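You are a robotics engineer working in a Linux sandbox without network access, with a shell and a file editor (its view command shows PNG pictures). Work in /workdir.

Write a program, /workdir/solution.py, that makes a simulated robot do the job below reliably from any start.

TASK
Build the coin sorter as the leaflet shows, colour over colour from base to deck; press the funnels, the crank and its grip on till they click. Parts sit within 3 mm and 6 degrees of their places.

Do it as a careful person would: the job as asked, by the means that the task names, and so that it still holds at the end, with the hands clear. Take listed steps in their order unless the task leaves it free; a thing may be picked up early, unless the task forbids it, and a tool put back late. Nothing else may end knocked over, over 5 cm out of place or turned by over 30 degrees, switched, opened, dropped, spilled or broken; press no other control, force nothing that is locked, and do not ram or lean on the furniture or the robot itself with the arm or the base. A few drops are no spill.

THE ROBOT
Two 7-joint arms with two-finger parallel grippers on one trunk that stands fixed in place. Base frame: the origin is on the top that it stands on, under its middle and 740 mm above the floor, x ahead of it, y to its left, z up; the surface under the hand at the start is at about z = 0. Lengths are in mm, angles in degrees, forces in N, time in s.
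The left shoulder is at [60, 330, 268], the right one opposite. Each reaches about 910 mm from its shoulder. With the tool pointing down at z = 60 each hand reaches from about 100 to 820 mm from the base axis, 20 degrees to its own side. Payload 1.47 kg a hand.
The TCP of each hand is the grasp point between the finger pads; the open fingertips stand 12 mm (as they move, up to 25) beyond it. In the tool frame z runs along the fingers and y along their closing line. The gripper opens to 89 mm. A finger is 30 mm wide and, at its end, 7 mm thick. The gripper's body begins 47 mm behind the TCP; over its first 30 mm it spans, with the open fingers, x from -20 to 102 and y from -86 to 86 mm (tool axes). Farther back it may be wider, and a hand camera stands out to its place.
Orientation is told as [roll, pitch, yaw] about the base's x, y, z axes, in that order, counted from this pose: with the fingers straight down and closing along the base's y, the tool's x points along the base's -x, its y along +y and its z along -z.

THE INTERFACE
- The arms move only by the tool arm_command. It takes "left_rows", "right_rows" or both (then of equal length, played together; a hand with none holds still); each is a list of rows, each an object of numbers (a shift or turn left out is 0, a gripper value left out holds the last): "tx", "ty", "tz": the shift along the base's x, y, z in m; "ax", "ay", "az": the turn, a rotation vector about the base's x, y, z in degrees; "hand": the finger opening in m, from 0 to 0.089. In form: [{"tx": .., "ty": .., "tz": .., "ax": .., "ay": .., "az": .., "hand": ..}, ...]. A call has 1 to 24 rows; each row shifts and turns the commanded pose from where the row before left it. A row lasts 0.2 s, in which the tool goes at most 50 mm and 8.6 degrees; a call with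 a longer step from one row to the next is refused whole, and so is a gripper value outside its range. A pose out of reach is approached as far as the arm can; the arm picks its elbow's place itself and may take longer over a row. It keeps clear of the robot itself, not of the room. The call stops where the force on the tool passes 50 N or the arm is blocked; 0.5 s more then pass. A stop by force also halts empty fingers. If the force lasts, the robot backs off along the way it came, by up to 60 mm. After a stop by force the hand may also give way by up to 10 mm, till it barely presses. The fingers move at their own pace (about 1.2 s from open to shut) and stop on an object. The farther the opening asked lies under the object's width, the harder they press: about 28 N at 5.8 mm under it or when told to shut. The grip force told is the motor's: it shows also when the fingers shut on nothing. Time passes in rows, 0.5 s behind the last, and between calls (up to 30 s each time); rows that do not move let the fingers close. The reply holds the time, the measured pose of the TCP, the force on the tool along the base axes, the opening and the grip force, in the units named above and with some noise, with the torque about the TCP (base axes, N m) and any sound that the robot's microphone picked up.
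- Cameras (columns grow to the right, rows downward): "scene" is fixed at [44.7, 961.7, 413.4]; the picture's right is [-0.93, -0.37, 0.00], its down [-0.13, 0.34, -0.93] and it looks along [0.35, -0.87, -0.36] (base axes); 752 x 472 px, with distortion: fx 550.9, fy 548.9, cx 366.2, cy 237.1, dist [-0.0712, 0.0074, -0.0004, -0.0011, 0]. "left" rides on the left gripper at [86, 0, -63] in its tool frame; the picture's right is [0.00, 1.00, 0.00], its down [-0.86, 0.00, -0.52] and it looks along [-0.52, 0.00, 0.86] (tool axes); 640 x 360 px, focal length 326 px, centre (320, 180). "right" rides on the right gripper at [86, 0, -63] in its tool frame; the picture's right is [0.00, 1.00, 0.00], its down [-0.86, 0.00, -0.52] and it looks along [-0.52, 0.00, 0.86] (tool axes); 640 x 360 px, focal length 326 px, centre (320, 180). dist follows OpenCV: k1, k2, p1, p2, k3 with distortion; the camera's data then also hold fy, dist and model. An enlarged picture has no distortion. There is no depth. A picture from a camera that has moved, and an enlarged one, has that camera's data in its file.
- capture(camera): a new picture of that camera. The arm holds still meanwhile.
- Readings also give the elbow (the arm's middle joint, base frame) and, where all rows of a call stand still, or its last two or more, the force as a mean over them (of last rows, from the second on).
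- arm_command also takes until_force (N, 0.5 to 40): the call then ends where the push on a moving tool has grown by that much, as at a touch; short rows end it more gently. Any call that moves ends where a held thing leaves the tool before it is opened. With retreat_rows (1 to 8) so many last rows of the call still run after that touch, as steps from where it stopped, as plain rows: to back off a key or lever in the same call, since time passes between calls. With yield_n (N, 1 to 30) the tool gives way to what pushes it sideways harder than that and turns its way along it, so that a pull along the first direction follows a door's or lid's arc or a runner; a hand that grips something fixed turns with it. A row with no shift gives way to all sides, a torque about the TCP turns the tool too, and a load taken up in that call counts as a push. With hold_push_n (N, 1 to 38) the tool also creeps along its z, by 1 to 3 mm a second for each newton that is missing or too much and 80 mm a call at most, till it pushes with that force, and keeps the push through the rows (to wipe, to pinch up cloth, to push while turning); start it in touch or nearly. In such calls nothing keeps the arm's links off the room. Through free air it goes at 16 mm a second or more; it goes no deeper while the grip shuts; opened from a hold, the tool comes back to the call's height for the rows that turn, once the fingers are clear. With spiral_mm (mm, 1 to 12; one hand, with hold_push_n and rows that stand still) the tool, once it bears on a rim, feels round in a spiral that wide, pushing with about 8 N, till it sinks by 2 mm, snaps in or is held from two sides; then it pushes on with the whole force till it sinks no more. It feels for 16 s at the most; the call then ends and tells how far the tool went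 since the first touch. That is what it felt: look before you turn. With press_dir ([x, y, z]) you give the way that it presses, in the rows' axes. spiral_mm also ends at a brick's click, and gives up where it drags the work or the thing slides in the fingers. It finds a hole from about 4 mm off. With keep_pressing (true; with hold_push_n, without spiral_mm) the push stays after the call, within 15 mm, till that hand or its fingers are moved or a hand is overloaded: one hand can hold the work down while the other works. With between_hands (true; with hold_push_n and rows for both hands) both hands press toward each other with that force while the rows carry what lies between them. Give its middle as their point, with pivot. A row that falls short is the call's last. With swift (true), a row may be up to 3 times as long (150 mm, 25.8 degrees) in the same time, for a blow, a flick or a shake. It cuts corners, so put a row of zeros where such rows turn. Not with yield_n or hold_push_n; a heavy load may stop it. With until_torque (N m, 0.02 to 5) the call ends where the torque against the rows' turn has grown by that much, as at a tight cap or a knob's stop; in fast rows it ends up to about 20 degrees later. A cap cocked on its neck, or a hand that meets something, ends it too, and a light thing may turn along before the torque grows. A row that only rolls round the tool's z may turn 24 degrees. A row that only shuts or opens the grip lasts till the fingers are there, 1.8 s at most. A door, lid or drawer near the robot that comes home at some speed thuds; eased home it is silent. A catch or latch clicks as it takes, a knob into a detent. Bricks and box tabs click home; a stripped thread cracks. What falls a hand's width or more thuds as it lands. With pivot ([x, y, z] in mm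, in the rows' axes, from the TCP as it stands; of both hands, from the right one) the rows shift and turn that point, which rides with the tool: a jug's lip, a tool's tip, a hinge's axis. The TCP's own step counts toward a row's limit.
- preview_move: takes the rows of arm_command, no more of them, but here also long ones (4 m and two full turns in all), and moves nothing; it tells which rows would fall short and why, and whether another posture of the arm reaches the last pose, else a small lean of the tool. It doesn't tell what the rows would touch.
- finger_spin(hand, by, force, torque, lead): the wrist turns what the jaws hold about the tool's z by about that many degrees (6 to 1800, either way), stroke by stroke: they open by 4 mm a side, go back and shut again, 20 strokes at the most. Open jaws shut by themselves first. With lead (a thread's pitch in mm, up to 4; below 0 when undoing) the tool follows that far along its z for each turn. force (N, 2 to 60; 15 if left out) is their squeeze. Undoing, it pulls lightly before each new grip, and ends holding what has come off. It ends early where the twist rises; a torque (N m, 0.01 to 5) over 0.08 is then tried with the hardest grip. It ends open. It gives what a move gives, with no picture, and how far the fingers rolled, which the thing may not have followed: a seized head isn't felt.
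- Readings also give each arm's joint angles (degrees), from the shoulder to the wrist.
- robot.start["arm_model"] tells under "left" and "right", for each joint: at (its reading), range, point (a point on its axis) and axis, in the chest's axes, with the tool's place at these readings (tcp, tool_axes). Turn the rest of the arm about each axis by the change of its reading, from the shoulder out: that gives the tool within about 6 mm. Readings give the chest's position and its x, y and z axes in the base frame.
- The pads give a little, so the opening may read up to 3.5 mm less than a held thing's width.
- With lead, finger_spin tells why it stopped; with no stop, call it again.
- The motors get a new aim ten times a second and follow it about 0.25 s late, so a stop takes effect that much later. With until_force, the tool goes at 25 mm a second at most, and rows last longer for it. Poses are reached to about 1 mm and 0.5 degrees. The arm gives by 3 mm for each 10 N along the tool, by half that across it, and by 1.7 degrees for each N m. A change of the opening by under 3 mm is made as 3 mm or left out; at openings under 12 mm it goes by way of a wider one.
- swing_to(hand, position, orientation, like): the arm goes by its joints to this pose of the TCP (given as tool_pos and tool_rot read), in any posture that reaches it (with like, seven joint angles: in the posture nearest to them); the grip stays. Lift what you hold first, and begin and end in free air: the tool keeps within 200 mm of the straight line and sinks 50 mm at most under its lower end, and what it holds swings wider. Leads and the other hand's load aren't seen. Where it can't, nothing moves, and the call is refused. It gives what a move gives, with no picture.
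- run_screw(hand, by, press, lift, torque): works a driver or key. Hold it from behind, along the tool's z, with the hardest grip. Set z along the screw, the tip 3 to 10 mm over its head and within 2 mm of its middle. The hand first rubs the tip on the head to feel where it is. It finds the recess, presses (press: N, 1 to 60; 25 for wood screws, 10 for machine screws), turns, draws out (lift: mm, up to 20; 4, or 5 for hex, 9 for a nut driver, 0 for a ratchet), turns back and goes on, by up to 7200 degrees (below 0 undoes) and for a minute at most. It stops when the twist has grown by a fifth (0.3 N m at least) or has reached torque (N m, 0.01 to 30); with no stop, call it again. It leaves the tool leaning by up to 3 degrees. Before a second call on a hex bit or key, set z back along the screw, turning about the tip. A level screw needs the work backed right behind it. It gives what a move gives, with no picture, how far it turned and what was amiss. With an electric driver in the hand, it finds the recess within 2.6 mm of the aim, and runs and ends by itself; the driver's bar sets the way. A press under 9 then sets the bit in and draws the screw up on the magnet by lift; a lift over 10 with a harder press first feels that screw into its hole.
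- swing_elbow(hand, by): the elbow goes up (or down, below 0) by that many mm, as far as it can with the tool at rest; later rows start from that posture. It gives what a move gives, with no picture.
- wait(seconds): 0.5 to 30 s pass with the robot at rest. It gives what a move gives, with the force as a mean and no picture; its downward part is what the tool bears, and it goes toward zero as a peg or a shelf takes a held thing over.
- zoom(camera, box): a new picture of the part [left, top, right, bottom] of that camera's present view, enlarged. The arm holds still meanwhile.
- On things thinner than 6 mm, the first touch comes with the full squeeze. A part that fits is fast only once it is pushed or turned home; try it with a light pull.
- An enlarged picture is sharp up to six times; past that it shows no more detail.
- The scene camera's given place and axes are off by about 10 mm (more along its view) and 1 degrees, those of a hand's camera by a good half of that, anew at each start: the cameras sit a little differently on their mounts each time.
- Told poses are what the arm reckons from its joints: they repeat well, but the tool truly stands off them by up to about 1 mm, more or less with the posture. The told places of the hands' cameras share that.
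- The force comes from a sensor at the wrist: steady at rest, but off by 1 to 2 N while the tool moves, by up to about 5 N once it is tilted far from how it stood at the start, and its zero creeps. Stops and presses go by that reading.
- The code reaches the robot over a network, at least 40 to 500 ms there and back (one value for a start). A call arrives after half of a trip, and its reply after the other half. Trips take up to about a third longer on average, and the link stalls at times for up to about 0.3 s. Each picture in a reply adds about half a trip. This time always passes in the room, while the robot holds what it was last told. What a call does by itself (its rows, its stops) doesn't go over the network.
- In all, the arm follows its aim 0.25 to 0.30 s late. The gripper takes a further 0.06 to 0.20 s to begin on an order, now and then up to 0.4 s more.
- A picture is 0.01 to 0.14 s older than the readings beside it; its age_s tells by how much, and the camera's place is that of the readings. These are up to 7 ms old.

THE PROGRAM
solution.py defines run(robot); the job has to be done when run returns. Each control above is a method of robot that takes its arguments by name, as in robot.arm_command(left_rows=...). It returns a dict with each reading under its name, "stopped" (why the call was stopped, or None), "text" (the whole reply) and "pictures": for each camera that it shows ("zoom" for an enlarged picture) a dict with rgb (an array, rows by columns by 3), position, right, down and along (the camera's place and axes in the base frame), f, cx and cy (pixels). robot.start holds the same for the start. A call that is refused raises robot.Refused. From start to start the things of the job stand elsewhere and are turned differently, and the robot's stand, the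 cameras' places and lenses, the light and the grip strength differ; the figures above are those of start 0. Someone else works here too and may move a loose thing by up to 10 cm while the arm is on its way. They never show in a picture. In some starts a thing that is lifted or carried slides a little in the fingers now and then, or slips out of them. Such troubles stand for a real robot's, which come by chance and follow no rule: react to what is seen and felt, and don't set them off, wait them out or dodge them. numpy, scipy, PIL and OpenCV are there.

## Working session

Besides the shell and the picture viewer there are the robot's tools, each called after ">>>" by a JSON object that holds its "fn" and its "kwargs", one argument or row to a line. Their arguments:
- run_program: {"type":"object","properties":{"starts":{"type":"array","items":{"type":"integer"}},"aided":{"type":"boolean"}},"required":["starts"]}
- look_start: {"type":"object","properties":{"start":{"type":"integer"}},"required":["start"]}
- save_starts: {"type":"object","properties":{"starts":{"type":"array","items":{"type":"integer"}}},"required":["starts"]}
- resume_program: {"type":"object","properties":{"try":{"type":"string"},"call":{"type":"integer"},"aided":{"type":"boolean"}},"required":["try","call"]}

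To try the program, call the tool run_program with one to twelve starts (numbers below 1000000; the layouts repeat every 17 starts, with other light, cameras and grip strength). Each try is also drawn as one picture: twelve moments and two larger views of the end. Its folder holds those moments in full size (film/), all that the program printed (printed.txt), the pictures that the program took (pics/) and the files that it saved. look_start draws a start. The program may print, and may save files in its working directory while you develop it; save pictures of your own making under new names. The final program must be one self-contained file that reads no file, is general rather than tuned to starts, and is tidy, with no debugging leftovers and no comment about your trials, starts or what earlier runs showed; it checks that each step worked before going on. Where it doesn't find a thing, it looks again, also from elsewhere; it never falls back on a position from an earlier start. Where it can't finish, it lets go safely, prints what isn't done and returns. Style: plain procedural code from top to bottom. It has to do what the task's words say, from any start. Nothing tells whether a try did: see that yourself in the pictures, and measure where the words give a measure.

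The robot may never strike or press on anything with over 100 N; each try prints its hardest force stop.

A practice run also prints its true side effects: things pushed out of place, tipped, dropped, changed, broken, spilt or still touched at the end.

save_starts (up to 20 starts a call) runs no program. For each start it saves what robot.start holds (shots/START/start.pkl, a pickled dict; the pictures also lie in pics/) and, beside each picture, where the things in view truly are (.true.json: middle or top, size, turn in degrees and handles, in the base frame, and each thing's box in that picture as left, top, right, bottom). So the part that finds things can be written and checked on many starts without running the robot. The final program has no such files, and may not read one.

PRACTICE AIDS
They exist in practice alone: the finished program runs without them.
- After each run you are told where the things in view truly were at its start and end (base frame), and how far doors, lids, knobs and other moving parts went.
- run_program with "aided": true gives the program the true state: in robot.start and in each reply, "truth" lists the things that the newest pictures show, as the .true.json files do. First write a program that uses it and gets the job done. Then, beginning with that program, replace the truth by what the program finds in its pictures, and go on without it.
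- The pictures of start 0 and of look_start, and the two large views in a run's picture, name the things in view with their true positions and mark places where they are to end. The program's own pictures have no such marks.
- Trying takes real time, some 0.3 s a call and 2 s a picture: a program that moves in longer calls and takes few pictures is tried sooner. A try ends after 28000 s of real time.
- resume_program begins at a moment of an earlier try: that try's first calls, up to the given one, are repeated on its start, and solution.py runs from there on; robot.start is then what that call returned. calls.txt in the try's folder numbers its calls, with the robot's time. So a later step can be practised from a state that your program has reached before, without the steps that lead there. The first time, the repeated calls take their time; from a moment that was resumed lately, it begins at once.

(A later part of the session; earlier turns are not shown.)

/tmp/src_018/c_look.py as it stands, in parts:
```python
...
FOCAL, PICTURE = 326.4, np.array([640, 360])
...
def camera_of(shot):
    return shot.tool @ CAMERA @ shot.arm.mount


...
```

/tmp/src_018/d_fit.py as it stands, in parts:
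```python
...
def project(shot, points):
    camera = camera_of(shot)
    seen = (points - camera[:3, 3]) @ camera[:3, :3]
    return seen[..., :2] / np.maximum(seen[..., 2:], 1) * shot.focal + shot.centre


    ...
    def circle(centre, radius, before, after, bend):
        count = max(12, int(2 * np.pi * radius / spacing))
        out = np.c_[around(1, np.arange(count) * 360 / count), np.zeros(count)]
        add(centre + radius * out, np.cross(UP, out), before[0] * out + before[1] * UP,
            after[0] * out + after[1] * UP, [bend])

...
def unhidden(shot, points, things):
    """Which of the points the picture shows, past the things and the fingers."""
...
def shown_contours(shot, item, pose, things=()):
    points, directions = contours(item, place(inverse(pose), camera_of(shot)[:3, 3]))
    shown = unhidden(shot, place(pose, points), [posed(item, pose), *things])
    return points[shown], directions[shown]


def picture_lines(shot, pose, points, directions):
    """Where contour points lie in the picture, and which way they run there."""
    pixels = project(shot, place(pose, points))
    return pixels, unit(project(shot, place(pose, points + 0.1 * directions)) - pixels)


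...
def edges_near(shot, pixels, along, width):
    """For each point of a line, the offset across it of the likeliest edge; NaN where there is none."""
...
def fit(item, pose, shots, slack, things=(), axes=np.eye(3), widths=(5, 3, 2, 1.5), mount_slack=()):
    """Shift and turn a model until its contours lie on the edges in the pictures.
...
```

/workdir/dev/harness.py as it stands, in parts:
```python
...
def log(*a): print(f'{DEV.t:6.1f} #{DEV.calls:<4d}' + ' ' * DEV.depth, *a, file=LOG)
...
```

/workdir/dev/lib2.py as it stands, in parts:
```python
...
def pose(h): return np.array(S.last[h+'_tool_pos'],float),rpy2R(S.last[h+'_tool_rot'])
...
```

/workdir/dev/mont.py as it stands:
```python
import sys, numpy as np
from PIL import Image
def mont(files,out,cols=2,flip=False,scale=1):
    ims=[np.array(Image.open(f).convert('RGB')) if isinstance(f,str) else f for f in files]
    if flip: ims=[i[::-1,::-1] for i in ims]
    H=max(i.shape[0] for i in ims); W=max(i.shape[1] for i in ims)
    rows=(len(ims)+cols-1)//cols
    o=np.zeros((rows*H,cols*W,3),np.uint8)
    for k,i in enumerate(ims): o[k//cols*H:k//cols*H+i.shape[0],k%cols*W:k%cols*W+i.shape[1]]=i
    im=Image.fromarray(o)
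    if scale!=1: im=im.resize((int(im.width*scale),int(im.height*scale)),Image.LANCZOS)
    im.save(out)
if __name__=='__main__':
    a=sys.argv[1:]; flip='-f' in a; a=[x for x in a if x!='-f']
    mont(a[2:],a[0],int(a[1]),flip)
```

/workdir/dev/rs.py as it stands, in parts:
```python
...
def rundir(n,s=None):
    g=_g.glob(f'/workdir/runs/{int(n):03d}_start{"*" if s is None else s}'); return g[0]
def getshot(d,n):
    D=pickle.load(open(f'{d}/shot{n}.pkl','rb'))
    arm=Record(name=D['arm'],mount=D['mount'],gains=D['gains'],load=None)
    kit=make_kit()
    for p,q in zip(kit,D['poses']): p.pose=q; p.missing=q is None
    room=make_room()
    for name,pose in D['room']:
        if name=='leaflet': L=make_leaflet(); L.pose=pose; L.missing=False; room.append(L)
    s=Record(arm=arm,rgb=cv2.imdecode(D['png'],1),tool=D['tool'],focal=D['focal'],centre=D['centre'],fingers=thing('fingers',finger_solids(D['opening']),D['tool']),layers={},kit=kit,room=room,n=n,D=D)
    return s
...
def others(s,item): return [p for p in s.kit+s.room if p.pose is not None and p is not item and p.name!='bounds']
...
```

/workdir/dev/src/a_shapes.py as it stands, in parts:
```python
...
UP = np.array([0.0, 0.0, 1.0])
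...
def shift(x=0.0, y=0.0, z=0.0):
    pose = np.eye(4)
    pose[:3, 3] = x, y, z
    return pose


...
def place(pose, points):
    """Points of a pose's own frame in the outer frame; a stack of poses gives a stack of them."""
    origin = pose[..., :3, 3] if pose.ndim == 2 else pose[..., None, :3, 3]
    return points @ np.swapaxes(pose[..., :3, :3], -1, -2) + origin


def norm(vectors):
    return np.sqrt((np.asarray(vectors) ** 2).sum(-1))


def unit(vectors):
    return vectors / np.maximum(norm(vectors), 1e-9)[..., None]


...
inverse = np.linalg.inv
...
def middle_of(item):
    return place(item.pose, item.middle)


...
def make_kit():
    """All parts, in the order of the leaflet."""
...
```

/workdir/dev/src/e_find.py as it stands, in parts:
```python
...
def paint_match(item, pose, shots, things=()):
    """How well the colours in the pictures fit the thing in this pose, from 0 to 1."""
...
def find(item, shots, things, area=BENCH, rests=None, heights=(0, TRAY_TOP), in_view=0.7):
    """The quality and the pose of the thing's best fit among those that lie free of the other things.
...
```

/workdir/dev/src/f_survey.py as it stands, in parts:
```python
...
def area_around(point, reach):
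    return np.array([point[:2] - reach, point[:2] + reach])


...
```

View /tmp/v.png

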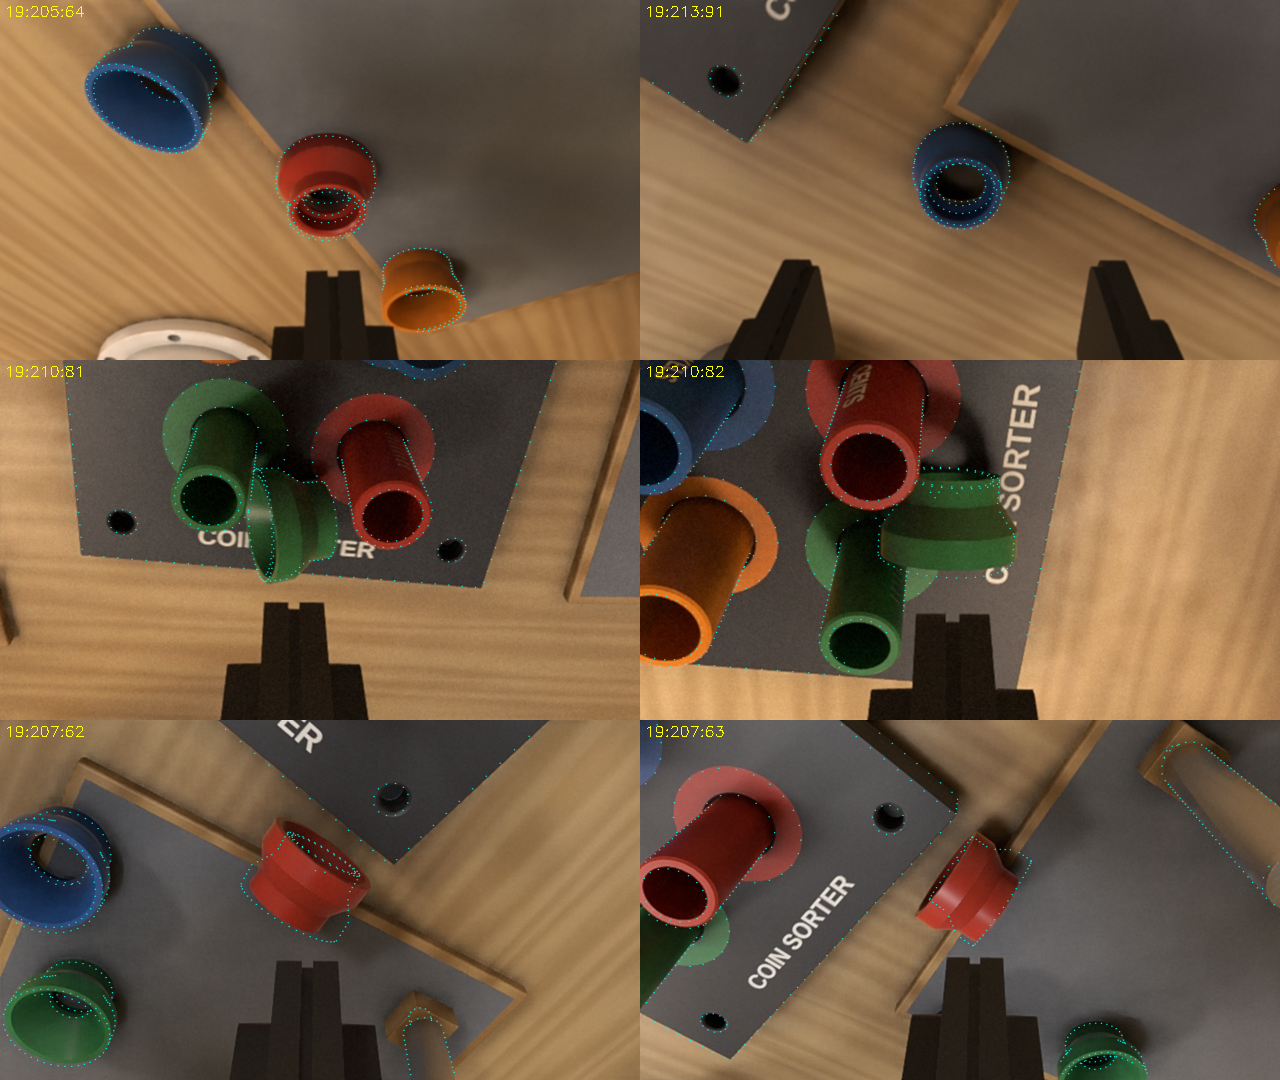

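```bash
cd /workdir/dev; cat > seeat.py <<'E'
# python seeat.py RUN:START:FIRST:x,y,z ... -> crops round a point in the first shots after FIRST that show it
from rs import *
import os
ims=[]
for a in sys.argv[1:]:
    r,st,n0,p=a.split(':'); d=rundir(r,st); P=np.array([list(map(float,p.split(',')))]); k=0; used=[]
    for n in range(int(n0),999):
        if not os.path.exists(f'{d}/shot{n}.pkl') or k==4: break
        s=getshot(d,n); px=project(s,P); depth=place(inverse(camera_of(s)),P)[0,2]
        if depth>0 and (px[0]>25).all() and (px[0]<PICTURE-25).all() and unhidden(s,P+[0,0,12],[t for t in s.room if t.name=='leaflet'])[0]:
            c=px[0]; h=90*s.focal/depth
            M=np.array([[160/h,0,160-c[0]*160/h],[0,160/h,160-c[1]*160/h]]); im=cv2.warpAffine(s.rgb,M,(320,320),flags=cv2.INTER_CUBIC)
            cv2.putText(im,f'{st}:{n}',(4,16),0,.5,(255,255,0),1); ims.append(im); k+=1; used.append(n)
    ims+=[np.zeros((320,320,3),np.uint8)]*(4-k); print(a,used)
mont(ims,'/tmp/v.png',4)
E
for s in 208 212 215 217; do echo == $s; grep -E "INJECTED DROP pillar|follow pillar|inspect pillar" ../runs/019_start$s/log.txt | grep -A2 INJ | cut -c1-120; done
```

```text
== 208
1021.5 #556   INJECTED DROP pillar <[ 406.9 -168.6  125.5] z[  0   0 100] a-35.1>
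1044.2 #570   inspect pillar = True shot102 q0.80 <[ 407.2 -167.9    8.2] z[  0   0 100] a-1.1> 
1052.0 #574   follow pillar shot103 = True q0.84 <[ 406.5 -102.     7.8] z[  0   0 100] a-135.1> 
--
1126.3 #617   INJECTED DROP pillar <[ 406.5 -233.8  140.6] z[  0   0 100] a-46.1>
1152.2 #631   inspect pillar = False shot114 q0.31 <[ 348.6 -256.1   22.7] z[100   0   0] a0.1> [2s]
1232.2 #664   inspect pillar = False shot124 q0.23 <[351.4 580.2  25.3] z[   0 -100    0] a90.2> [2s]
== 212
 768.7 #463    INJECTED DROP pillar <[384.1  86.9 135.1] z[  0   0 100] a144.4>
 802.6 #484   inspect pillar = False shot86 q0.30 <[534.1  32.3   9.4] z[   3 -100    0] a91.9> 
 816.4 #491   inspect pillar = False shot88 q0.25 <[412.5 390.8  39.5] z[100   7   0] a-175.8> 
--
 932.0 #546   INJECTED DROP pillar <[ 405.4 -101.   143. ] z[  0   0 100] a-108.8>
 954.9 #560   inspect pillar = True shot106 q0.68 <[488.2 -43.    9.2] z[ 70 -71   0] a134.5> 
 974.6 #572   inspect pillar = False shot110 q0.26 <[ 399.9 -173.2    9.6] z[ -1 -12  99] a85.3> 
== 215
 747.9 #438    INJECTED DROP pillar <[315.8 173.6 158.1] z[  0   0 100] a139.2>
 773.2 #453   inspect pillar = False shot72 q0.10 <[353.7 384.9  33.8] z[100  -4   5] a177.5> [2s]
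 786.6 #459   inspect pillar = True shot74 q0.75 <[236.4 224.5  17.1] z[53 85  0] a58.1> [2s]
--
 851.1 #503    INJECTED DROP pillar <[451.9  59.3 138.8] z[  0   1 100] a124.2>
 886.0 #524   inspect pillar = False shot86 q0.33 <[532.3 119.3  13.4] z[ 23 -97   0] a103.4> 
 899.6 #530   inspect pillar = False shot88 q0.22 <[430.3   7.2   9. ] z[  -1 -100    0] a-90.3> [2s]
== 217
1207.1 #673    INJECTED DROP pillar <[377.3 125.9 143.8] z[  0   0 100] a-101.6>
1247.1 #694   inspect pillar = False shot107 q0.11 <[214.5 179.1  33.6] z[  -8 -100    0] a-94.7> [2s]
1266.7 #701   inspect pillar = False shot109 q0.29 <[458.5 319.1   9.6] z[   1 -100    0] a-89.4> 
```

```bash
cd /workdir/dev; OMP_NUM_THREADS=1 python seeat.py 19:208:111:611,-446,9 19:212:83:535,-22,9 19:215:83:542,66,9 19:217:104:472,116,9
```

```text
19:208:111:611,-446,9 [111, 112, 129, 130]
19:212:83:535,-22,9 [83, 84, 85, 86]
19:215:83:542,66,9 [83, 85, 86, 91]
19:217:104:472,116,9 [104, 113, 116, 120]
```

View /tmp/v.png

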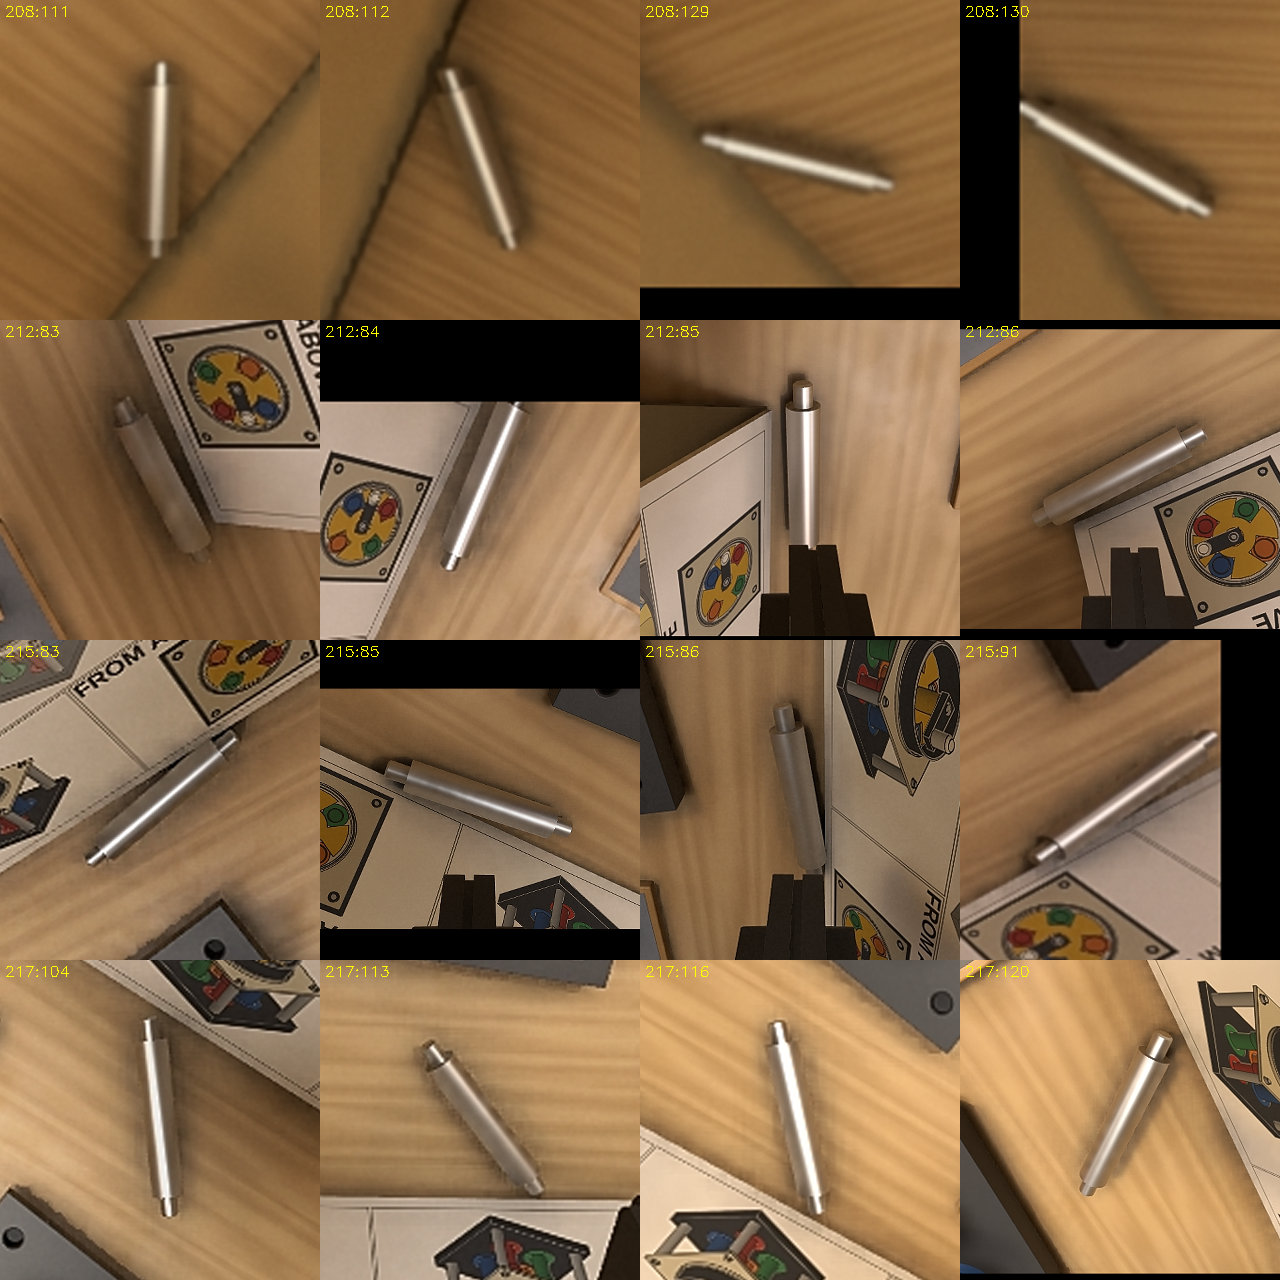

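```bash
cd /workdir/dev; cat src/d_fit.py; cat dv.py | cut -c1-200
```

```text
# ---------------------------------------------------------------- fitting models to pictures

def project(shot, points):
    camera = camera_of(shot)
    seen = (points - camera[:3, 3]) @ camera[:3, :3]
    return seen[..., :2] / np.maximum(seen[..., 2:], 1) * shot.focal + shot.centre


def in_picture(pixels, border=3):
    return ((pixels > border) & (pixels < PICTURE - 1 - border)).all(-1)


def creases_of(item):
    """Points along the edges of a model: place, direction, the two faces' normals, and how the edge bends."""
    spacing = max(3.0, norm(item.high - item.low) / 40)
    rows = []

    def add(*fields):
        count = max(len(field) for field in fields if np.ndim(field) == 2)
        rows.append(np.hstack([np.broadcast_to(field, (count, np.shape(field)[-1])) for field in fields]))

    def circle(centre, radius, before, after, bend):
        count = max(12, int(2 * np.pi * radius / spacing))
        out = np.c_[around(1, np.arange(count) * 360 / count), np.zeros(count)]
        add(centre + radius * out, np.cross(UP, out), before[0] * out + before[1] * UP,
            after[0] * out + after[1] * UP, [bend])

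    def line(a, b, before, after, bend):
        count = int(norm(b - a) / spacing) + 1
        add(a + (np.arange(count)[:, None] + 0.5) / count * (b - a), unit(b - a), before, after, [bend])

    for solid in item.solids:
        following = np.roll(solid.outline, -1, 0)
        normals = unit(following - solid.outline) @ [[0, -1], [1, 0]]
        for a, b, before, after in zip(solid.outline, following, np.roll(normals, 1, 0), normals):
            bend = np.degrees(np.arctan2(before[0] * after[1] - before[1] * after[0], before @ after))
            if solid.axis is None:
                bottom, top, side = solid.low[2], solid.high[2], np.r_[after, 0]
                line(np.r_[a, top], np.r_[b, top], side, UP, 90)
                line(np.r_[a, bottom], np.r_[b, bottom], side, -UP, 90)
                line(np.r_[a, bottom], np.r_[a, top], np.r_[before, 0], side, bend)
            elif a[0] > 0:
                circle(np.r_[solid.axis, a[1]], a[0], before, after, bend)
    for x, y, z, radius in item.marks:
        face = (0, np.sign(z - item.low[2] - 0.1))
        circle(np.array([x, y, z]), radius, face, face, 90)
    return np.vstack(rows)


def contours(item, eye):
    """Points and directions of the lines that a model shows to an eye, all in the model's own frame."""
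    if not hasattr(item, 'creases'):
        item.creases = creases_of(item)
    points, directions, before, after, bend = np.split(item.creases, [3, 6, 9, 12], axis=1)
    facing = np.c_[((eye - points) * before).sum(1), ((eye - points) * after).sum(1)] > 0
    shown = (facing.all(1) & (np.abs(bend[:, 0]) > 60)) | ((facing.sum(1) == 1) & (bend[:, 0] > 0))
    points, directions = [points[shown]], [directions[shown]]
    for solid in (solid for solid in item.solids if solid.axis is not None):
        towards = eye[:2] - solid.axis
        for a, b in zip(solid.outline, np.roll(solid.outline, -1, 0)):
            outward, upward = b[1] - a[1], a[0] - b[0]
            cosine = (outward * a[0] + upward * (a[1] - eye[2])) / max(outward * norm(towards), 1e-9)
            if outward > 2 and abs(cosine) < 0.95:
                for side in (-1, 1):
                    out = around(1, np.degrees(np.arctan2(towards[1], towards[0]) + side * np.arccos(cosine)))
                    ends = np.r_[solid.axis + a[0] * out, a[1]], np.r_[solid.axis + b[0] * out, b[1]]
                    points.append(np.linspace(*ends, int(outward / 3) + 3)[1:-1])
                    directions.append(np.tile(unit(ends[1] - ends[0]), (len(points[-1]), 1)))
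    return np.vstack(points), np.vstack(directions)


def unhidden(shot, points, things):
    """Which of the points the picture shows, past the things and the fingers."""
    eye = camera_of(shot)[:3, 3]
    shown = in_picture(project(shot, points)) & (points[:, 2] > -3)
    rays = np.linspace(points[shown], eye, 60)[:-4].swapaxes(0, 1)
    shown[shown] = in_plain_sight(eye, points[shown], things) & (distance([shot.fingers], rays, 3.0).min(1) > 2)
    return shown


def shown_contours(shot, item, pose, things=()):
    points, directions = contours(item, place(inverse(pose), camera_of(shot)[:3, 3]))
    shown = unhidden(shot, place(pose, points), [posed(item, pose), *things])
    return points[shown], directions[shown]


def picture_lines(shot, pose, points, directions):
    """Where contour points lie in the picture, and which way they run there."""
    pixels = project(shot, place(pose, points))
    return pixels, unit(project(shot, place(pose, points + 0.1 * directions)) - pixels)


def sample(layer, pixels):
    spots = pixels.reshape(-1, pixels.shape[-2], 2).astype(np.float32)
    values = cv2.remap(layer, spots, None, cv2.INTER_LINEAR, borderMode=cv2.BORDER_REPLICATE)
    return values.reshape(pixels.shape[:-1] + layer.shape[2:])


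def tones(shot):
    """The picture, smoothed, on a scale on which edges count alike in light and shade."""
    if 'tones' not in shot.layers:
        shot.layers['tones'] = np.log(cv2.GaussianBlur(shot.rgb.astype(np.float32), (0, 0), 0.9) + 25)
    return shot.layers['tones']


def edges_near(shot, pixels, along, width):
    """For each point of a line, the offset across it of the likeliest edge; NaN where there is none."""
    across = along @ [[0, 1], [-1, 0]]
    offsets = np.arange(-width - 1.5, width + 1.6, 0.5)
    strip = pixels[:, None] + offsets[:, None] * across[:, None]
    behind, here, ahead = (sample(tones(shot), strip + step * along[:, None]) for step in (-1.5, 0, 1.5))
    mean = (behind + here + ahead) / 3
    strength = norm(mean[:, 2:] - mean[:, :-2])
    askew = norm(ahead - behind)[:, 2:-2] / 3
    left, peak, right = strength[:, :-2], strength[:, 1:-1], strength[:, 2:]
    offsets = offsets[2:-2] + 0.25 * np.clip((left - right) / np.minimum(left + right - 2 * peak, -1e-6), -1, 1)
    merit = np.sqrt(np.minimum(peak, 0.4)) * np.exp(-(offsets / width) ** 2)
    merit *= (peak >= left) & (peak >= right) & (peak > 0.035) & (askew < 0.5 * peak)
    best = np.arange(len(pixels)), merit.argmax(1)
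    return np.where(merit[best] > 0, offsets[best], np.nan)


def share_found(pose, lines):
    """The share of the contours that lie on edges; it counts for less where those all run one way."""
    shares = []
    for shot, points, directions in lines:
        pixels, along = picture_lines(shot, pose, points, directions)
        found = np.nan_to_num(np.exp(-edges_near(shot, pixels, along, 1.5) ** 2 / 2))
        spreads = [np.linalg.det(along.T * weights @ along + 2 * weights.mean() * np.eye(2))
                   for weights in (found, np.ones(len(found)))]
        shares.append(min(found.mean(), 1.2 * np.sqrt(max(spreads[0], 0) / spreads[1])))
    return np.average(shares, weights=[len(line[1]) for line in lines])


def fit(item, pose, shots, slack, things=(), axes=np.eye(3), widths=(5, 3, 2, 1.5), mount_slack=()):
    """Shift and turn a model until its contours lie on the edges in the pictures.

    slack tells how far it may be off, in mm along the axes and in degrees about them. With mount_slack,
    the mount of the pictures' camera is put right as well. Gives the pose and the share of the contours found.
    """
    arm, mount = shots[0].arm, shots[0].arm.mount
    spread = np.r_[slack, mount_slack]

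    def state(scaled):
        change = scaled * spread
        if len(mount_slack):
            arm.mount = varied(mount, change[6:])
        return varied(pose, np.r_[axes @ change[:3], axes @ change[3:6]], item.middle)

    def misses(scaled, matches):
        moved = state(scaled)
        return [((project(shot, place(moved, points)) - edges) * across).sum(1)
                for shot, points, edges, across in matches]

    scaled, lines = np.zeros(len(spread)), []
    for round_, width in enumerate(widths):
        moved, matches = state(scaled), []
        if round_ in (0, 2):
            lines = [(shot, *shown_contours(shot, item, moved, things)) for shot in shots]
            lines = [line for line in lines if len(line[1]) > 8]
        for shot, points, directions in lines:
            pixels, along = picture_lines(shot, moved, points, directions)
            offsets, across = edges_near(shot, pixels, along, width), along @ [[0, 1], [-1, 0]]
            found = np.isfinite(offsets)
            matches.append((shot, points[found], (pixels + offsets[:, None] * across)[found], across[found]))
        if sum(len(match[1]) for match in matches) < 8:
            return moved, 0.0
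        for _ in range(3):
            miss = np.concatenate(misses(scaled, matches))
            slopes = np.array([np.concatenate(misses(scaled + step, matches)) - miss
                               for step in 1e-3 * np.eye(len(spread))]) / 1e-3
            weights = min(1, 40 * len(matches) / len(miss)) / (1 + (3 * miss / width) ** 2) / (width / 3) ** 2
            scaled -= np.linalg.solve(slopes * weights @ slopes.T + np.eye(len(spread)),
                                      slopes * weights @ miss + scaled)
    return state(scaled), share_found(state(scaled), lines)
import glob,pickle,json,sys,time
import numpy as np
np.set_printoptions(precision=2,suppress=True,linewidth=200)
for _f in sorted(glob.glob(__import__('os').environ.get('SRC','/workdir/dev/src')+'/*.py')): exec(compile(open(_f).read(),_f,'exec'))
from mont import mont
STARTS=[35,36,37,38,39,40,41,43,44,47,49,50]
def load(s):
    D=pickle.load(open(f"/workdir/runs/011_start{s}/shots.pkl","rb"))
    for S in D["cal"].values():
        d=np.mean([(x.told@inverse(CAMERA)-x.later)[:3,3] for x in S],0)
        for x in S: x.tool=x.later
        for x in D['survey']:
            if x.arm is S[0].arm: x.tool=shift(*-d)@x.told@inverse(CAMERA)
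    return D
NAMES={'dime':'green','cent':'red','nickel':'blue','quarter':'orange'}
def truth_name(n):
    w=n.split()
    if w[0] in NAMES: return NAMES[w[0]]+' '+w[-1]
    return {'sorter base':'base','sorter pillar':'pillar','sorting deck':'deck','sorter crank':'crank','crank grip':'grip','coin sorter leaflet':'leaflet'}.get(n,n)
def truth_kit(truth):
    kit=make_kit()
    for t in truth:
        n=truth_name(t['name']); p=next((p for p in kit if p.name==n and p.pose is None),None)
        if p is None: continue
        p.truth=t
        R=turn(2,t['yaw'])
        if t['tilt']>60: R=R@turn(0,90)
        p.pose=shift(*t['centre'])@R@shift(*-p.middle)
        if t['tilt']==0: p.pose[2,3]=t['foot_top_z'][0]
    return kit
def draw(shot,items,k=2,things=(),im=None,col=(0,255,255)):
    if im is None: im=cv2.resize(shot.rgb,None,fx=k,fy=k,interpolation=cv2.INTER_CUBIC)
    for it in items:
        if it.pose is None: continue
        P,_=shown_contours(shot,it,it.pose,[t for t in things if t is not it and t.pose is not None])
        for u in (project(shot,place(it.pose,P))+.5)*k-.5: cv2.circle(im,(int(u[0]*16),int(u[1]*16)),12,col,-1,cv2.LINE_AA,4)
    return im
def loadcal(s):
    D=load(s); D['kit']=kit=truth_kit(D['truth'])
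    for h,S in D['cal'].items():
        pose=kit[0].pose
        for w in((24,16,12,8),(8,5,3,2,1.5)): pose,q=fit(kit[0],pose,S,[5,5,.01,.01,.01,3],widths=w,mount_slack=[6,6,8,1,1,1])
    return D
def prep(s):
    D=loadcal(s)
    for h in HANDS: balance_white(D['arms'][h],[x for x in D['survey'] if x.arm.name==h])
    return D
def err(p,pose,truth):
    c=place(pose,p.middle); T=[t for t in truth if truth_name(t['name'])==p.name]
    if not T: return f'at {c.round()} ax{pose[:3,2].round(1)}'
    t=min(T,key=lambda t:norm(c-t['centre'])); d=c-t['centre']
    tl=angle_between(pose[:3,2],UP); yw=(np.degrees(np.arctan2(pose[1,0],pose[0,0]))-t['yaw']+p.period/2)%p.period-p.period/2 if p.period else 0
    return ('BAD' if norm(d)>4 else '')+f"{d.round(0).astype(int)}"+(f" t{tl:.0f}/{t['tilt']}" if tl>2 or t['tilt'] else '')+(f' y{yw:.0f}' if abs(yw)>1.5 else '')
```

```bash
cd /workdir/dev; cat > t25.py <<'E'
from rs import *
import re
def lines_of(it,pose,S,T):
    L=[(s,*shown_contours(s,it,pose,T)) for s in S]; return [l for l in L if len(l[1])>8]
def sh(it,pose,S,T):
    L=lines_of(it,pose,S,T)
    if not L: return -1
    return np.mean(np.concatenate([np.nan_to_num(np.exp(-edges_near(s,*picture_lines(s,pose,p,d),1.5)**2/2)) for s,p,d in L]))
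TRUE={208:[(611,-446)],212:[(535,-22),(527,-82)],215:[(542,66),(265,271)],217:[(472,116)],214:[(350,-125),(304,134)],209:[]}
for st in (208,212,215,217,214,209):
    d=rundir(19,st); seen=set()
    for l in open(d+'/log.txt'):
        m=re.search(r'inspect pillar = (\w+) shot(\d+) q([\d.]+) <\[(.*?)\] z\[(.*?)\]',l)
        if not m: continue
        n=int(m[2]); o=np.array(m[4].split(),float); z=unit(np.array(m[5].split(),float))
        if abs(z[2])>.5: continue
        S=[getshot(d,n-1),getshot(d,n)]; it=make_kit()[9]; x=unit(np.cross(np.cross(z,UP),z)); P=np.eye(4); P[:3,:3]=np.c_[x,np.cross(z,x),z]; P[:3,3]=o
        c=place(P,it.middle); true=any(norm(c[:2]-t)<20 for t in TRUE[st])
        if not true and float(m[3])<.27: continue
        T=[t for t in others(S[0],None) if not(t.name=='pillar' and abs(t.pose[2,2])<.5 and norm(middle_of(t)-c)<40)]
        P,q=fit(it,P,S,[2,2,2,1,1,1],T,widths=(3,2,1.5))
        print(st,n,'TRUE ' if true else 'false',c.round(),m[3],f'share {q:.2f} raw {sh(it,P,S,T):.2f} paint {paint_match(it,P,S,T):.2f} shifted',[round(sh(it,P@shift(z=k),S,T),2) for k in (-30,30,-60,60)],flush=True)
E
OMP_NUM_THREADS=1 python t25.py
```

```text
208 114 false [ 404. -256.   23.] 0.31 share 0.09 raw 0.11 paint 0.95 shifted [np.float64(0.07), np.float64(0.07), np.float64(0.02), np.float64(0.02)]
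208 126 false [398. 562.  26.] 0.28 share 0.19 raw 0.22 paint 1.00 shifted [np.float64(0.13), np.float64(0.14), np.float64(0.1), np.float64(0.28)]
208 138 false [457. 561.  26.] 0.41 share 0.16 raw 0.16 paint 1.00 shifted [np.float64(0.11), np.float64(0.03), np.float64(0.13), np.float64(0.0)]
208 156 false [398. 562.  25.] 0.41 share 0.27 raw 0.36 paint 1.00 shifted [np.float64(0.2), np.float64(0.32), np.float64(0.12), np.float64(0.34)]
208 190 false [398. 562.  26.] 0.39 share 0.27 raw 0.35 paint 1.00 shifted [np.float64(0.19), np.float64(0.29), np.float64(0.14), np.float64(0.32)]
208 208 false [398. 562.  26.] 0.28 share 0.25 raw 0.34 paint 1.00 shifted [np.float64(0.18), np.float64(0.3), np.float64(0.12), np.float64(0.32)]
208 244 false [503. 456.  32.] 0.34 share 0.11 raw 0.14 paint 1.00 shifted [np.float64(0.12), np.float64(0.04), np.float64(0.15), np.float64(0.0)]
208 254 false [352. 515.  25.] 0.38 share 0.26 raw 0.28 paint 1.00 shifted [np.float64(0.19), np.float64(0.16), np.float64(0.09), np.float64(0.09)]
208 280 false [333. 522.  45.] 0.38 share 0.09 raw 0.10 paint 0.96 shifted [np.float64(0.04), np.float64(0.06), np.float64(0.03), np.float64(0.08)]
208 294 false [503. 456.  31.] 0.31 share 0.13 raw 0.13 paint 1.00 shifted [np.float64(0.07), np.float64(0.02), np.float64(0.08), np.float64(0.0)]
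208 308 TRUE  [ 611. -446.    9.] 0.60 share 0.62 raw 0.62 paint 0.93 shifted [np.float64(0.33), np.float64(0.31), np.float64(0.16), np.float64(0.16)]
212 40 false [404. -17.  13.] 0.30 share 0.13 raw 0.22 paint 0.88 shifted [np.float64(0.18), np.float64(0.18), np.float64(0.15), np.float64(0.08)]
212 42 false [472. 402.  10.] 0.57 share 0.58 raw 0.57 paint 0.98 shifted [np.float64(0.91), np.float64(0.19), np.float64(0.67), np.float64(0.13)]
212 86 TRUE  [536. -23.   9.] 0.30 share 0.30 raw 0.33 paint 0.99 shifted [np.float64(0.25), np.float64(0.23), np.float64(0.18), np.float64(0.19)]
212 106 TRUE  [527. -82.   9.] 0.68 share 0.67 raw 0.76 paint 0.99 shifted [np.float64(0.42), np.float64(0.36), np.float64(0.26), np.float64(0.22)]
212 112 TRUE  [540. -22.  17.] 0.34 share 0.20 raw 0.30 paint 1.00 shifted [np.float64(0.32), np.float64(0.18), np.float64(0.27), np.float64(0.14)]
212 114 false [587. -65.  18.] 0.28 share 0.21 raw 0.24 paint 0.89 shifted [np.float64(0.17), np.float64(0.26), np.float64(0.11), np.float64(0.25)]
212 124 false [238. 282.  15.] 0.33 share 0.23 raw 0.37 paint 0.97 shifted [np.float64(0.25), np.float64(0.38), np.float64(0.11), np.float64(0.39)]
212 128 false [398. 562.  25.] 0.34 share 0.20 raw 0.27 paint 1.00 shifted [np.float64(0.08), np.float64(0.25), np.float64(0.01), np.float64(0.27)]
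212 148 false [398. 562.  25.] 0.41 share 0.15 raw 0.27 paint 1.00 shifted [np.float64(0.15), np.float64(0.28), np.float64(0.1), np.float64(0.36)]
212 150 false [299. 566.   9.] 0.27 share 0.25 raw 0.31 paint 0.94 shifted [np.float64(0.32), np.float64(0.34), np.float64(0.25), np.float64(0.41)]
212 152 false [244. 285.   9.] 0.33 share 0.18 raw 0.39 paint 1.00 shifted [np.float64(0.23), np.float64(0.36), np.float64(0.14), np.float64(0.44)]
212 162 false [462. 553.  35.] 0.27 share 0.04 raw 0.04 paint 0.99 shifted [np.float64(0.01), np.float64(0.04), np.float64(0.03), np.float64(0.02)]
212 166 false [538. 672.   9.] 0.29 share 0.14 raw 0.26 paint 0.97 shifted [np.float64(0.27), np.float64(0.19), np.float64(0.21), np.float64(0.09)]
212 190 false [461. 551.  36.] 0.31 share 0.06 raw 0.06 paint 0.99 shifted [np.float64(0.01), np.float64(0.04), np.float64(0.01), np.float64(0.02)]
212 194 false [516. 517.   9.] 0.28 share 0.23 raw 0.49 paint 0.83 shifted [np.float64(0.39), np.float64(0.49), np.float64(0.24), np.float64(0.48)]
212 208 false [398. 562.  25.] 0.35 share 0.16 raw 0.30 paint 1.00 shifted [np.float64(0.15), np.float64(0.33), np.float64(0.09), np.float64(0.39)]
212 222 false [462. 552.  36.] 0.27 share 0.05 raw 0.05 paint 0.99 shifted [np.float64(0.01), np.float64(0.03), np.float64(0.01), np.float64(0.01)]
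212 254 false [398. 563.  25.] 0.39 share 0.28 raw 0.38 paint 1.00 shifted [np.float64(0.23), np.float64(0.41), np.float64(0.11), np.float64(0.39)]
212 266 false [454. 406.  35.] 0.42 share 0.13 raw 0.21 paint 0.98 shifted [np.float64(0.2), np.float64(0.17), np.float64(0.19), np.float64(0.09)]
212 284 false [398. 561.  26.] 0.36 share 0.16 raw 0.28 paint 1.00 shifted [np.float64(0.15), np.float64(0.29), np.float64(0.11), np.float64(0.33)]
212 308 false [238. 282.  14.] 0.36 share 0.23 raw 0.37 paint 0.89 shifted [np.float64(0.22), np.float64(0.42), np.float64(0.07), np.float64(0.33)]
212 318 false [469. 570.   9.] 0.44 share 0.30 raw 0.41 paint 0.89 shifted [np.float64(0.29), np.float64(0.19), np.float64(0.27), np.float64(0.12)]
215 74 TRUE  [266. 271.  17.] 0.75 share 0.74 raw 0.75 paint 0.99 shifted [np.float64(0.33), np.float64(0.37), np.float64(0.19), np.float64(0.21)]
215 86 TRUE  [545.  66.  13.] 0.33 share 0.26 raw 0.27 paint 0.98 shifted [np.float64(0.16), np.float64(0.16), np.float64(0.15), np.float64(0.17)]
215 100 false [515. 447.   9.] 0.52 share 0.51 raw 0.59 paint 0.78 shifted [np.float64(0.6), np.float64(0.42), np.float64(0.66), np.float64(0.41)]
215 116 TRUE  [265. 271.  17.] 0.77 share 0.76 raw 0.76 paint 0.99 shifted [np.float64(0.38), np.float64(0.37), np.float64(0.24), np.float64(0.22)]
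217 109 false [459. 264.  10.] 0.29 share 0.28 raw 0.30 paint 0.96 shifted [np.float64(0.29), np.float64(0.17), np.float64(0.28), np.float64(0.07)]
217 111 false [211. 227.  14.] 0.40 share 0.26 raw 0.34 paint 0.97 shifted [np.float64(0.33), np.float64(0.3), np.float64(0.2), np.float64(0.28)]
217 121 TRUE  [469. 120.   9.] 0.37 share 0.12 raw 0.12 paint 0.99 shifted [np.float64(0.05), np.float64(0.11), np.float64(0.05), np.float64(0.12)]
217 125 false [463. 479.  16.] 0.34 share 0.27 raw 0.32 paint 0.65 shifted [np.float64(0.18), np.float64(0.29), np.float64(0.09), np.float64(0.26)]
217 143 TRUE  [469. 119.   9.] 0.38 share 0.16 raw 0.16 paint 0.99 shifted [np.float64(0.07), np.float64(0.09), np.float64(0.11), np.float64(0.06)]
217 160 false [304. 478.  25.] 0.47 share 0.48 raw 0.48 paint 0.99 shifted [np.float64(0.24), np.float64(0.43), np.float64(0.1), np.float64(0.42)]
214 118 false [363.  78.  33.] 0.30 share 0.08 raw 0.08 paint 1.00 shifted [np.float64(0.05), np.float64(0.07), np.float64(0.02), np.float64(0.08)]
214 120 false [ 436. -226.    9.] 0.27 share 0.34 raw 0.40 paint 0.96 shifted [np.float64(0.32), np.float64(0.25), np.float64(0.32), np.float64(0.14)]
214 122 false [ 403. -261.   10.] 0.35 share 0.25 raw 0.32 paint 0.98 shifted [np.float64(0.32), np.float64(0.2), np.float64(0.21), np.float64(0.14)]
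214 134 false [503. 443.  33.] 0.41 share 0.21 raw 0.22 paint 1.00 shifted [np.float64(0.19), np.float64(0.11), np.float64(0.19), np.float64(0.05)]
214 156 false [209. 314.   9.] 0.34 share 0.15 raw 0.24 paint 1.00 shifted [np.float64(0.16), np.float64(0.17), np.float64(0.2), np.float64(0.16)]
214 170 false [513. 448.   9.] 0.43 share 0.32 raw 0.38 paint 0.82 shifted [np.float64(0.47), np.float64(0.24), np.float64(0.52), np.float64(0.19)]
214 210 TRUE  [ 351. -128.   17.] 0.40 share 0.27 raw 0.28 paint 0.91 shifted [np.float64(0.17), np.float64(0.19), np.float64(0.09), np.float64(0.13)]
214 212 false [594.   9.  15.] 0.30 share 0.24 raw 0.24 paint 0.72 shifted [np.float64(0.13), np.float64(0.13), np.float64(0.08), np.float64(0.16)]
214 234 false [593.  13.  11.] 0.36 share 0.20 raw 0.31 paint 0.74 shifted [np.float64(0.19), np.float64(0.27), np.float64(0.1), np.float64(0.27)]
214 236 TRUE  [ 351. -130.   16.] 0.41 share 0.30 raw 0.33 paint 0.90 shifted [np.float64(0.17), np.float64(0.23), np.float64(0.13), np.float64(0.15)]
214 250 false [492. 580.  15.] 0.31 share 0.10 raw 0.22 paint 0.80 shifted [np.float64(0.27), np.float64(0.14), np.float64(0.25), np.float64(0.06)]
214 254 false [596. 436.  16.] 0.35 share 0.08 raw 0.14 paint 0.87 shifted [np.float64(0.11), np.float64(0.06), np.float64(0.08), np.float64(0.03)]
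214 268 false [595.  16.  14.] 0.31 share 0.04 raw 0.04 paint 0.76 shifted [np.float64(0.02), np.float64(0.0), np.float64(0.02), np.float64(0.0)]
214 286 false [391. 567.   9.] 0.44 share 0.43 raw 0.63 paint 1.00 shifted [np.float64(0.47), np.float64(0.65), np.float64(0.42), np.float64(0.6)]
209 72 false [ 507. -122.    9.] 0.77 share 0.78 raw 0.78 paint 0.98 shifted [np.float64(0.37), np.float64(0.34), np.float64(0.25), np.float64(0.22)]
```

```bash
cd /workdir/dev; cat > t26.py <<'E'
from rs import *
ims=[]
for st,n,c in((217,143,(472,116)),(212,86,(535,-22)),(215,86,(542,66)),(214,236,(350,-125))):
    d=rundir(19,st); S=[getshot(d,n-1),getshot(d,n)]; it=make_kit()[9]
    T=[t for t in others(S[0],None) if not(t.name=='pillar' and abs(t.pose[2,2])<.5)]
    q,P=find(it,S,T,area_around(np.array(c,float),15),heights=(0,8)); it.pose=P; print(st,q,middle_of(it).round(),P[:3,2])
    for s in S:
        pts=project(s,place(P,it.skin)); cc=pts.mean(0); h=np.ptp(pts,axis=0).max()*.62
        im=cv2.resize(s.rgb,None,fx=2,fy=2,interpolation=cv2.INTER_CUBIC); p,dd=shown_contours(s,it,P,T); px,al=picture_lines(s,P,p,dd); f=np.isfinite(edges_near(s,px,al,1.5))
        for u,g in zip(px,f): cv2.circle(im,tuple(int(v) for v in (u+.5)*2),2,(0,255,0) if g else (255,0,0),-1)
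        M=np.array([[160/h/2,0,160-cc[0]*160/h],[0,160/h/2,160-cc[1]*160/h]]); ims.append(cv2.warpAffine(im,M,(320,320),flags=cv2.INTER_AREA))
mont(ims,'/tmp/v.png',4)
E
OMP_NUM_THREADS=1 python t26.py
```

```text
217 0.38296750409921576 [474. 114.   9.] [ 0.75  0.67 -0.  ]
212 0.40493050599527297 [535. -24.   8.] [-0.01 -1.   -0.  ]
215 0.35770445034003223 [543.  70.  21.] [ 0.17 -0.98  0.07]
214 0.48541600037060517 [ 352. -122.    8.] [0.91 0.42 0.02]
```

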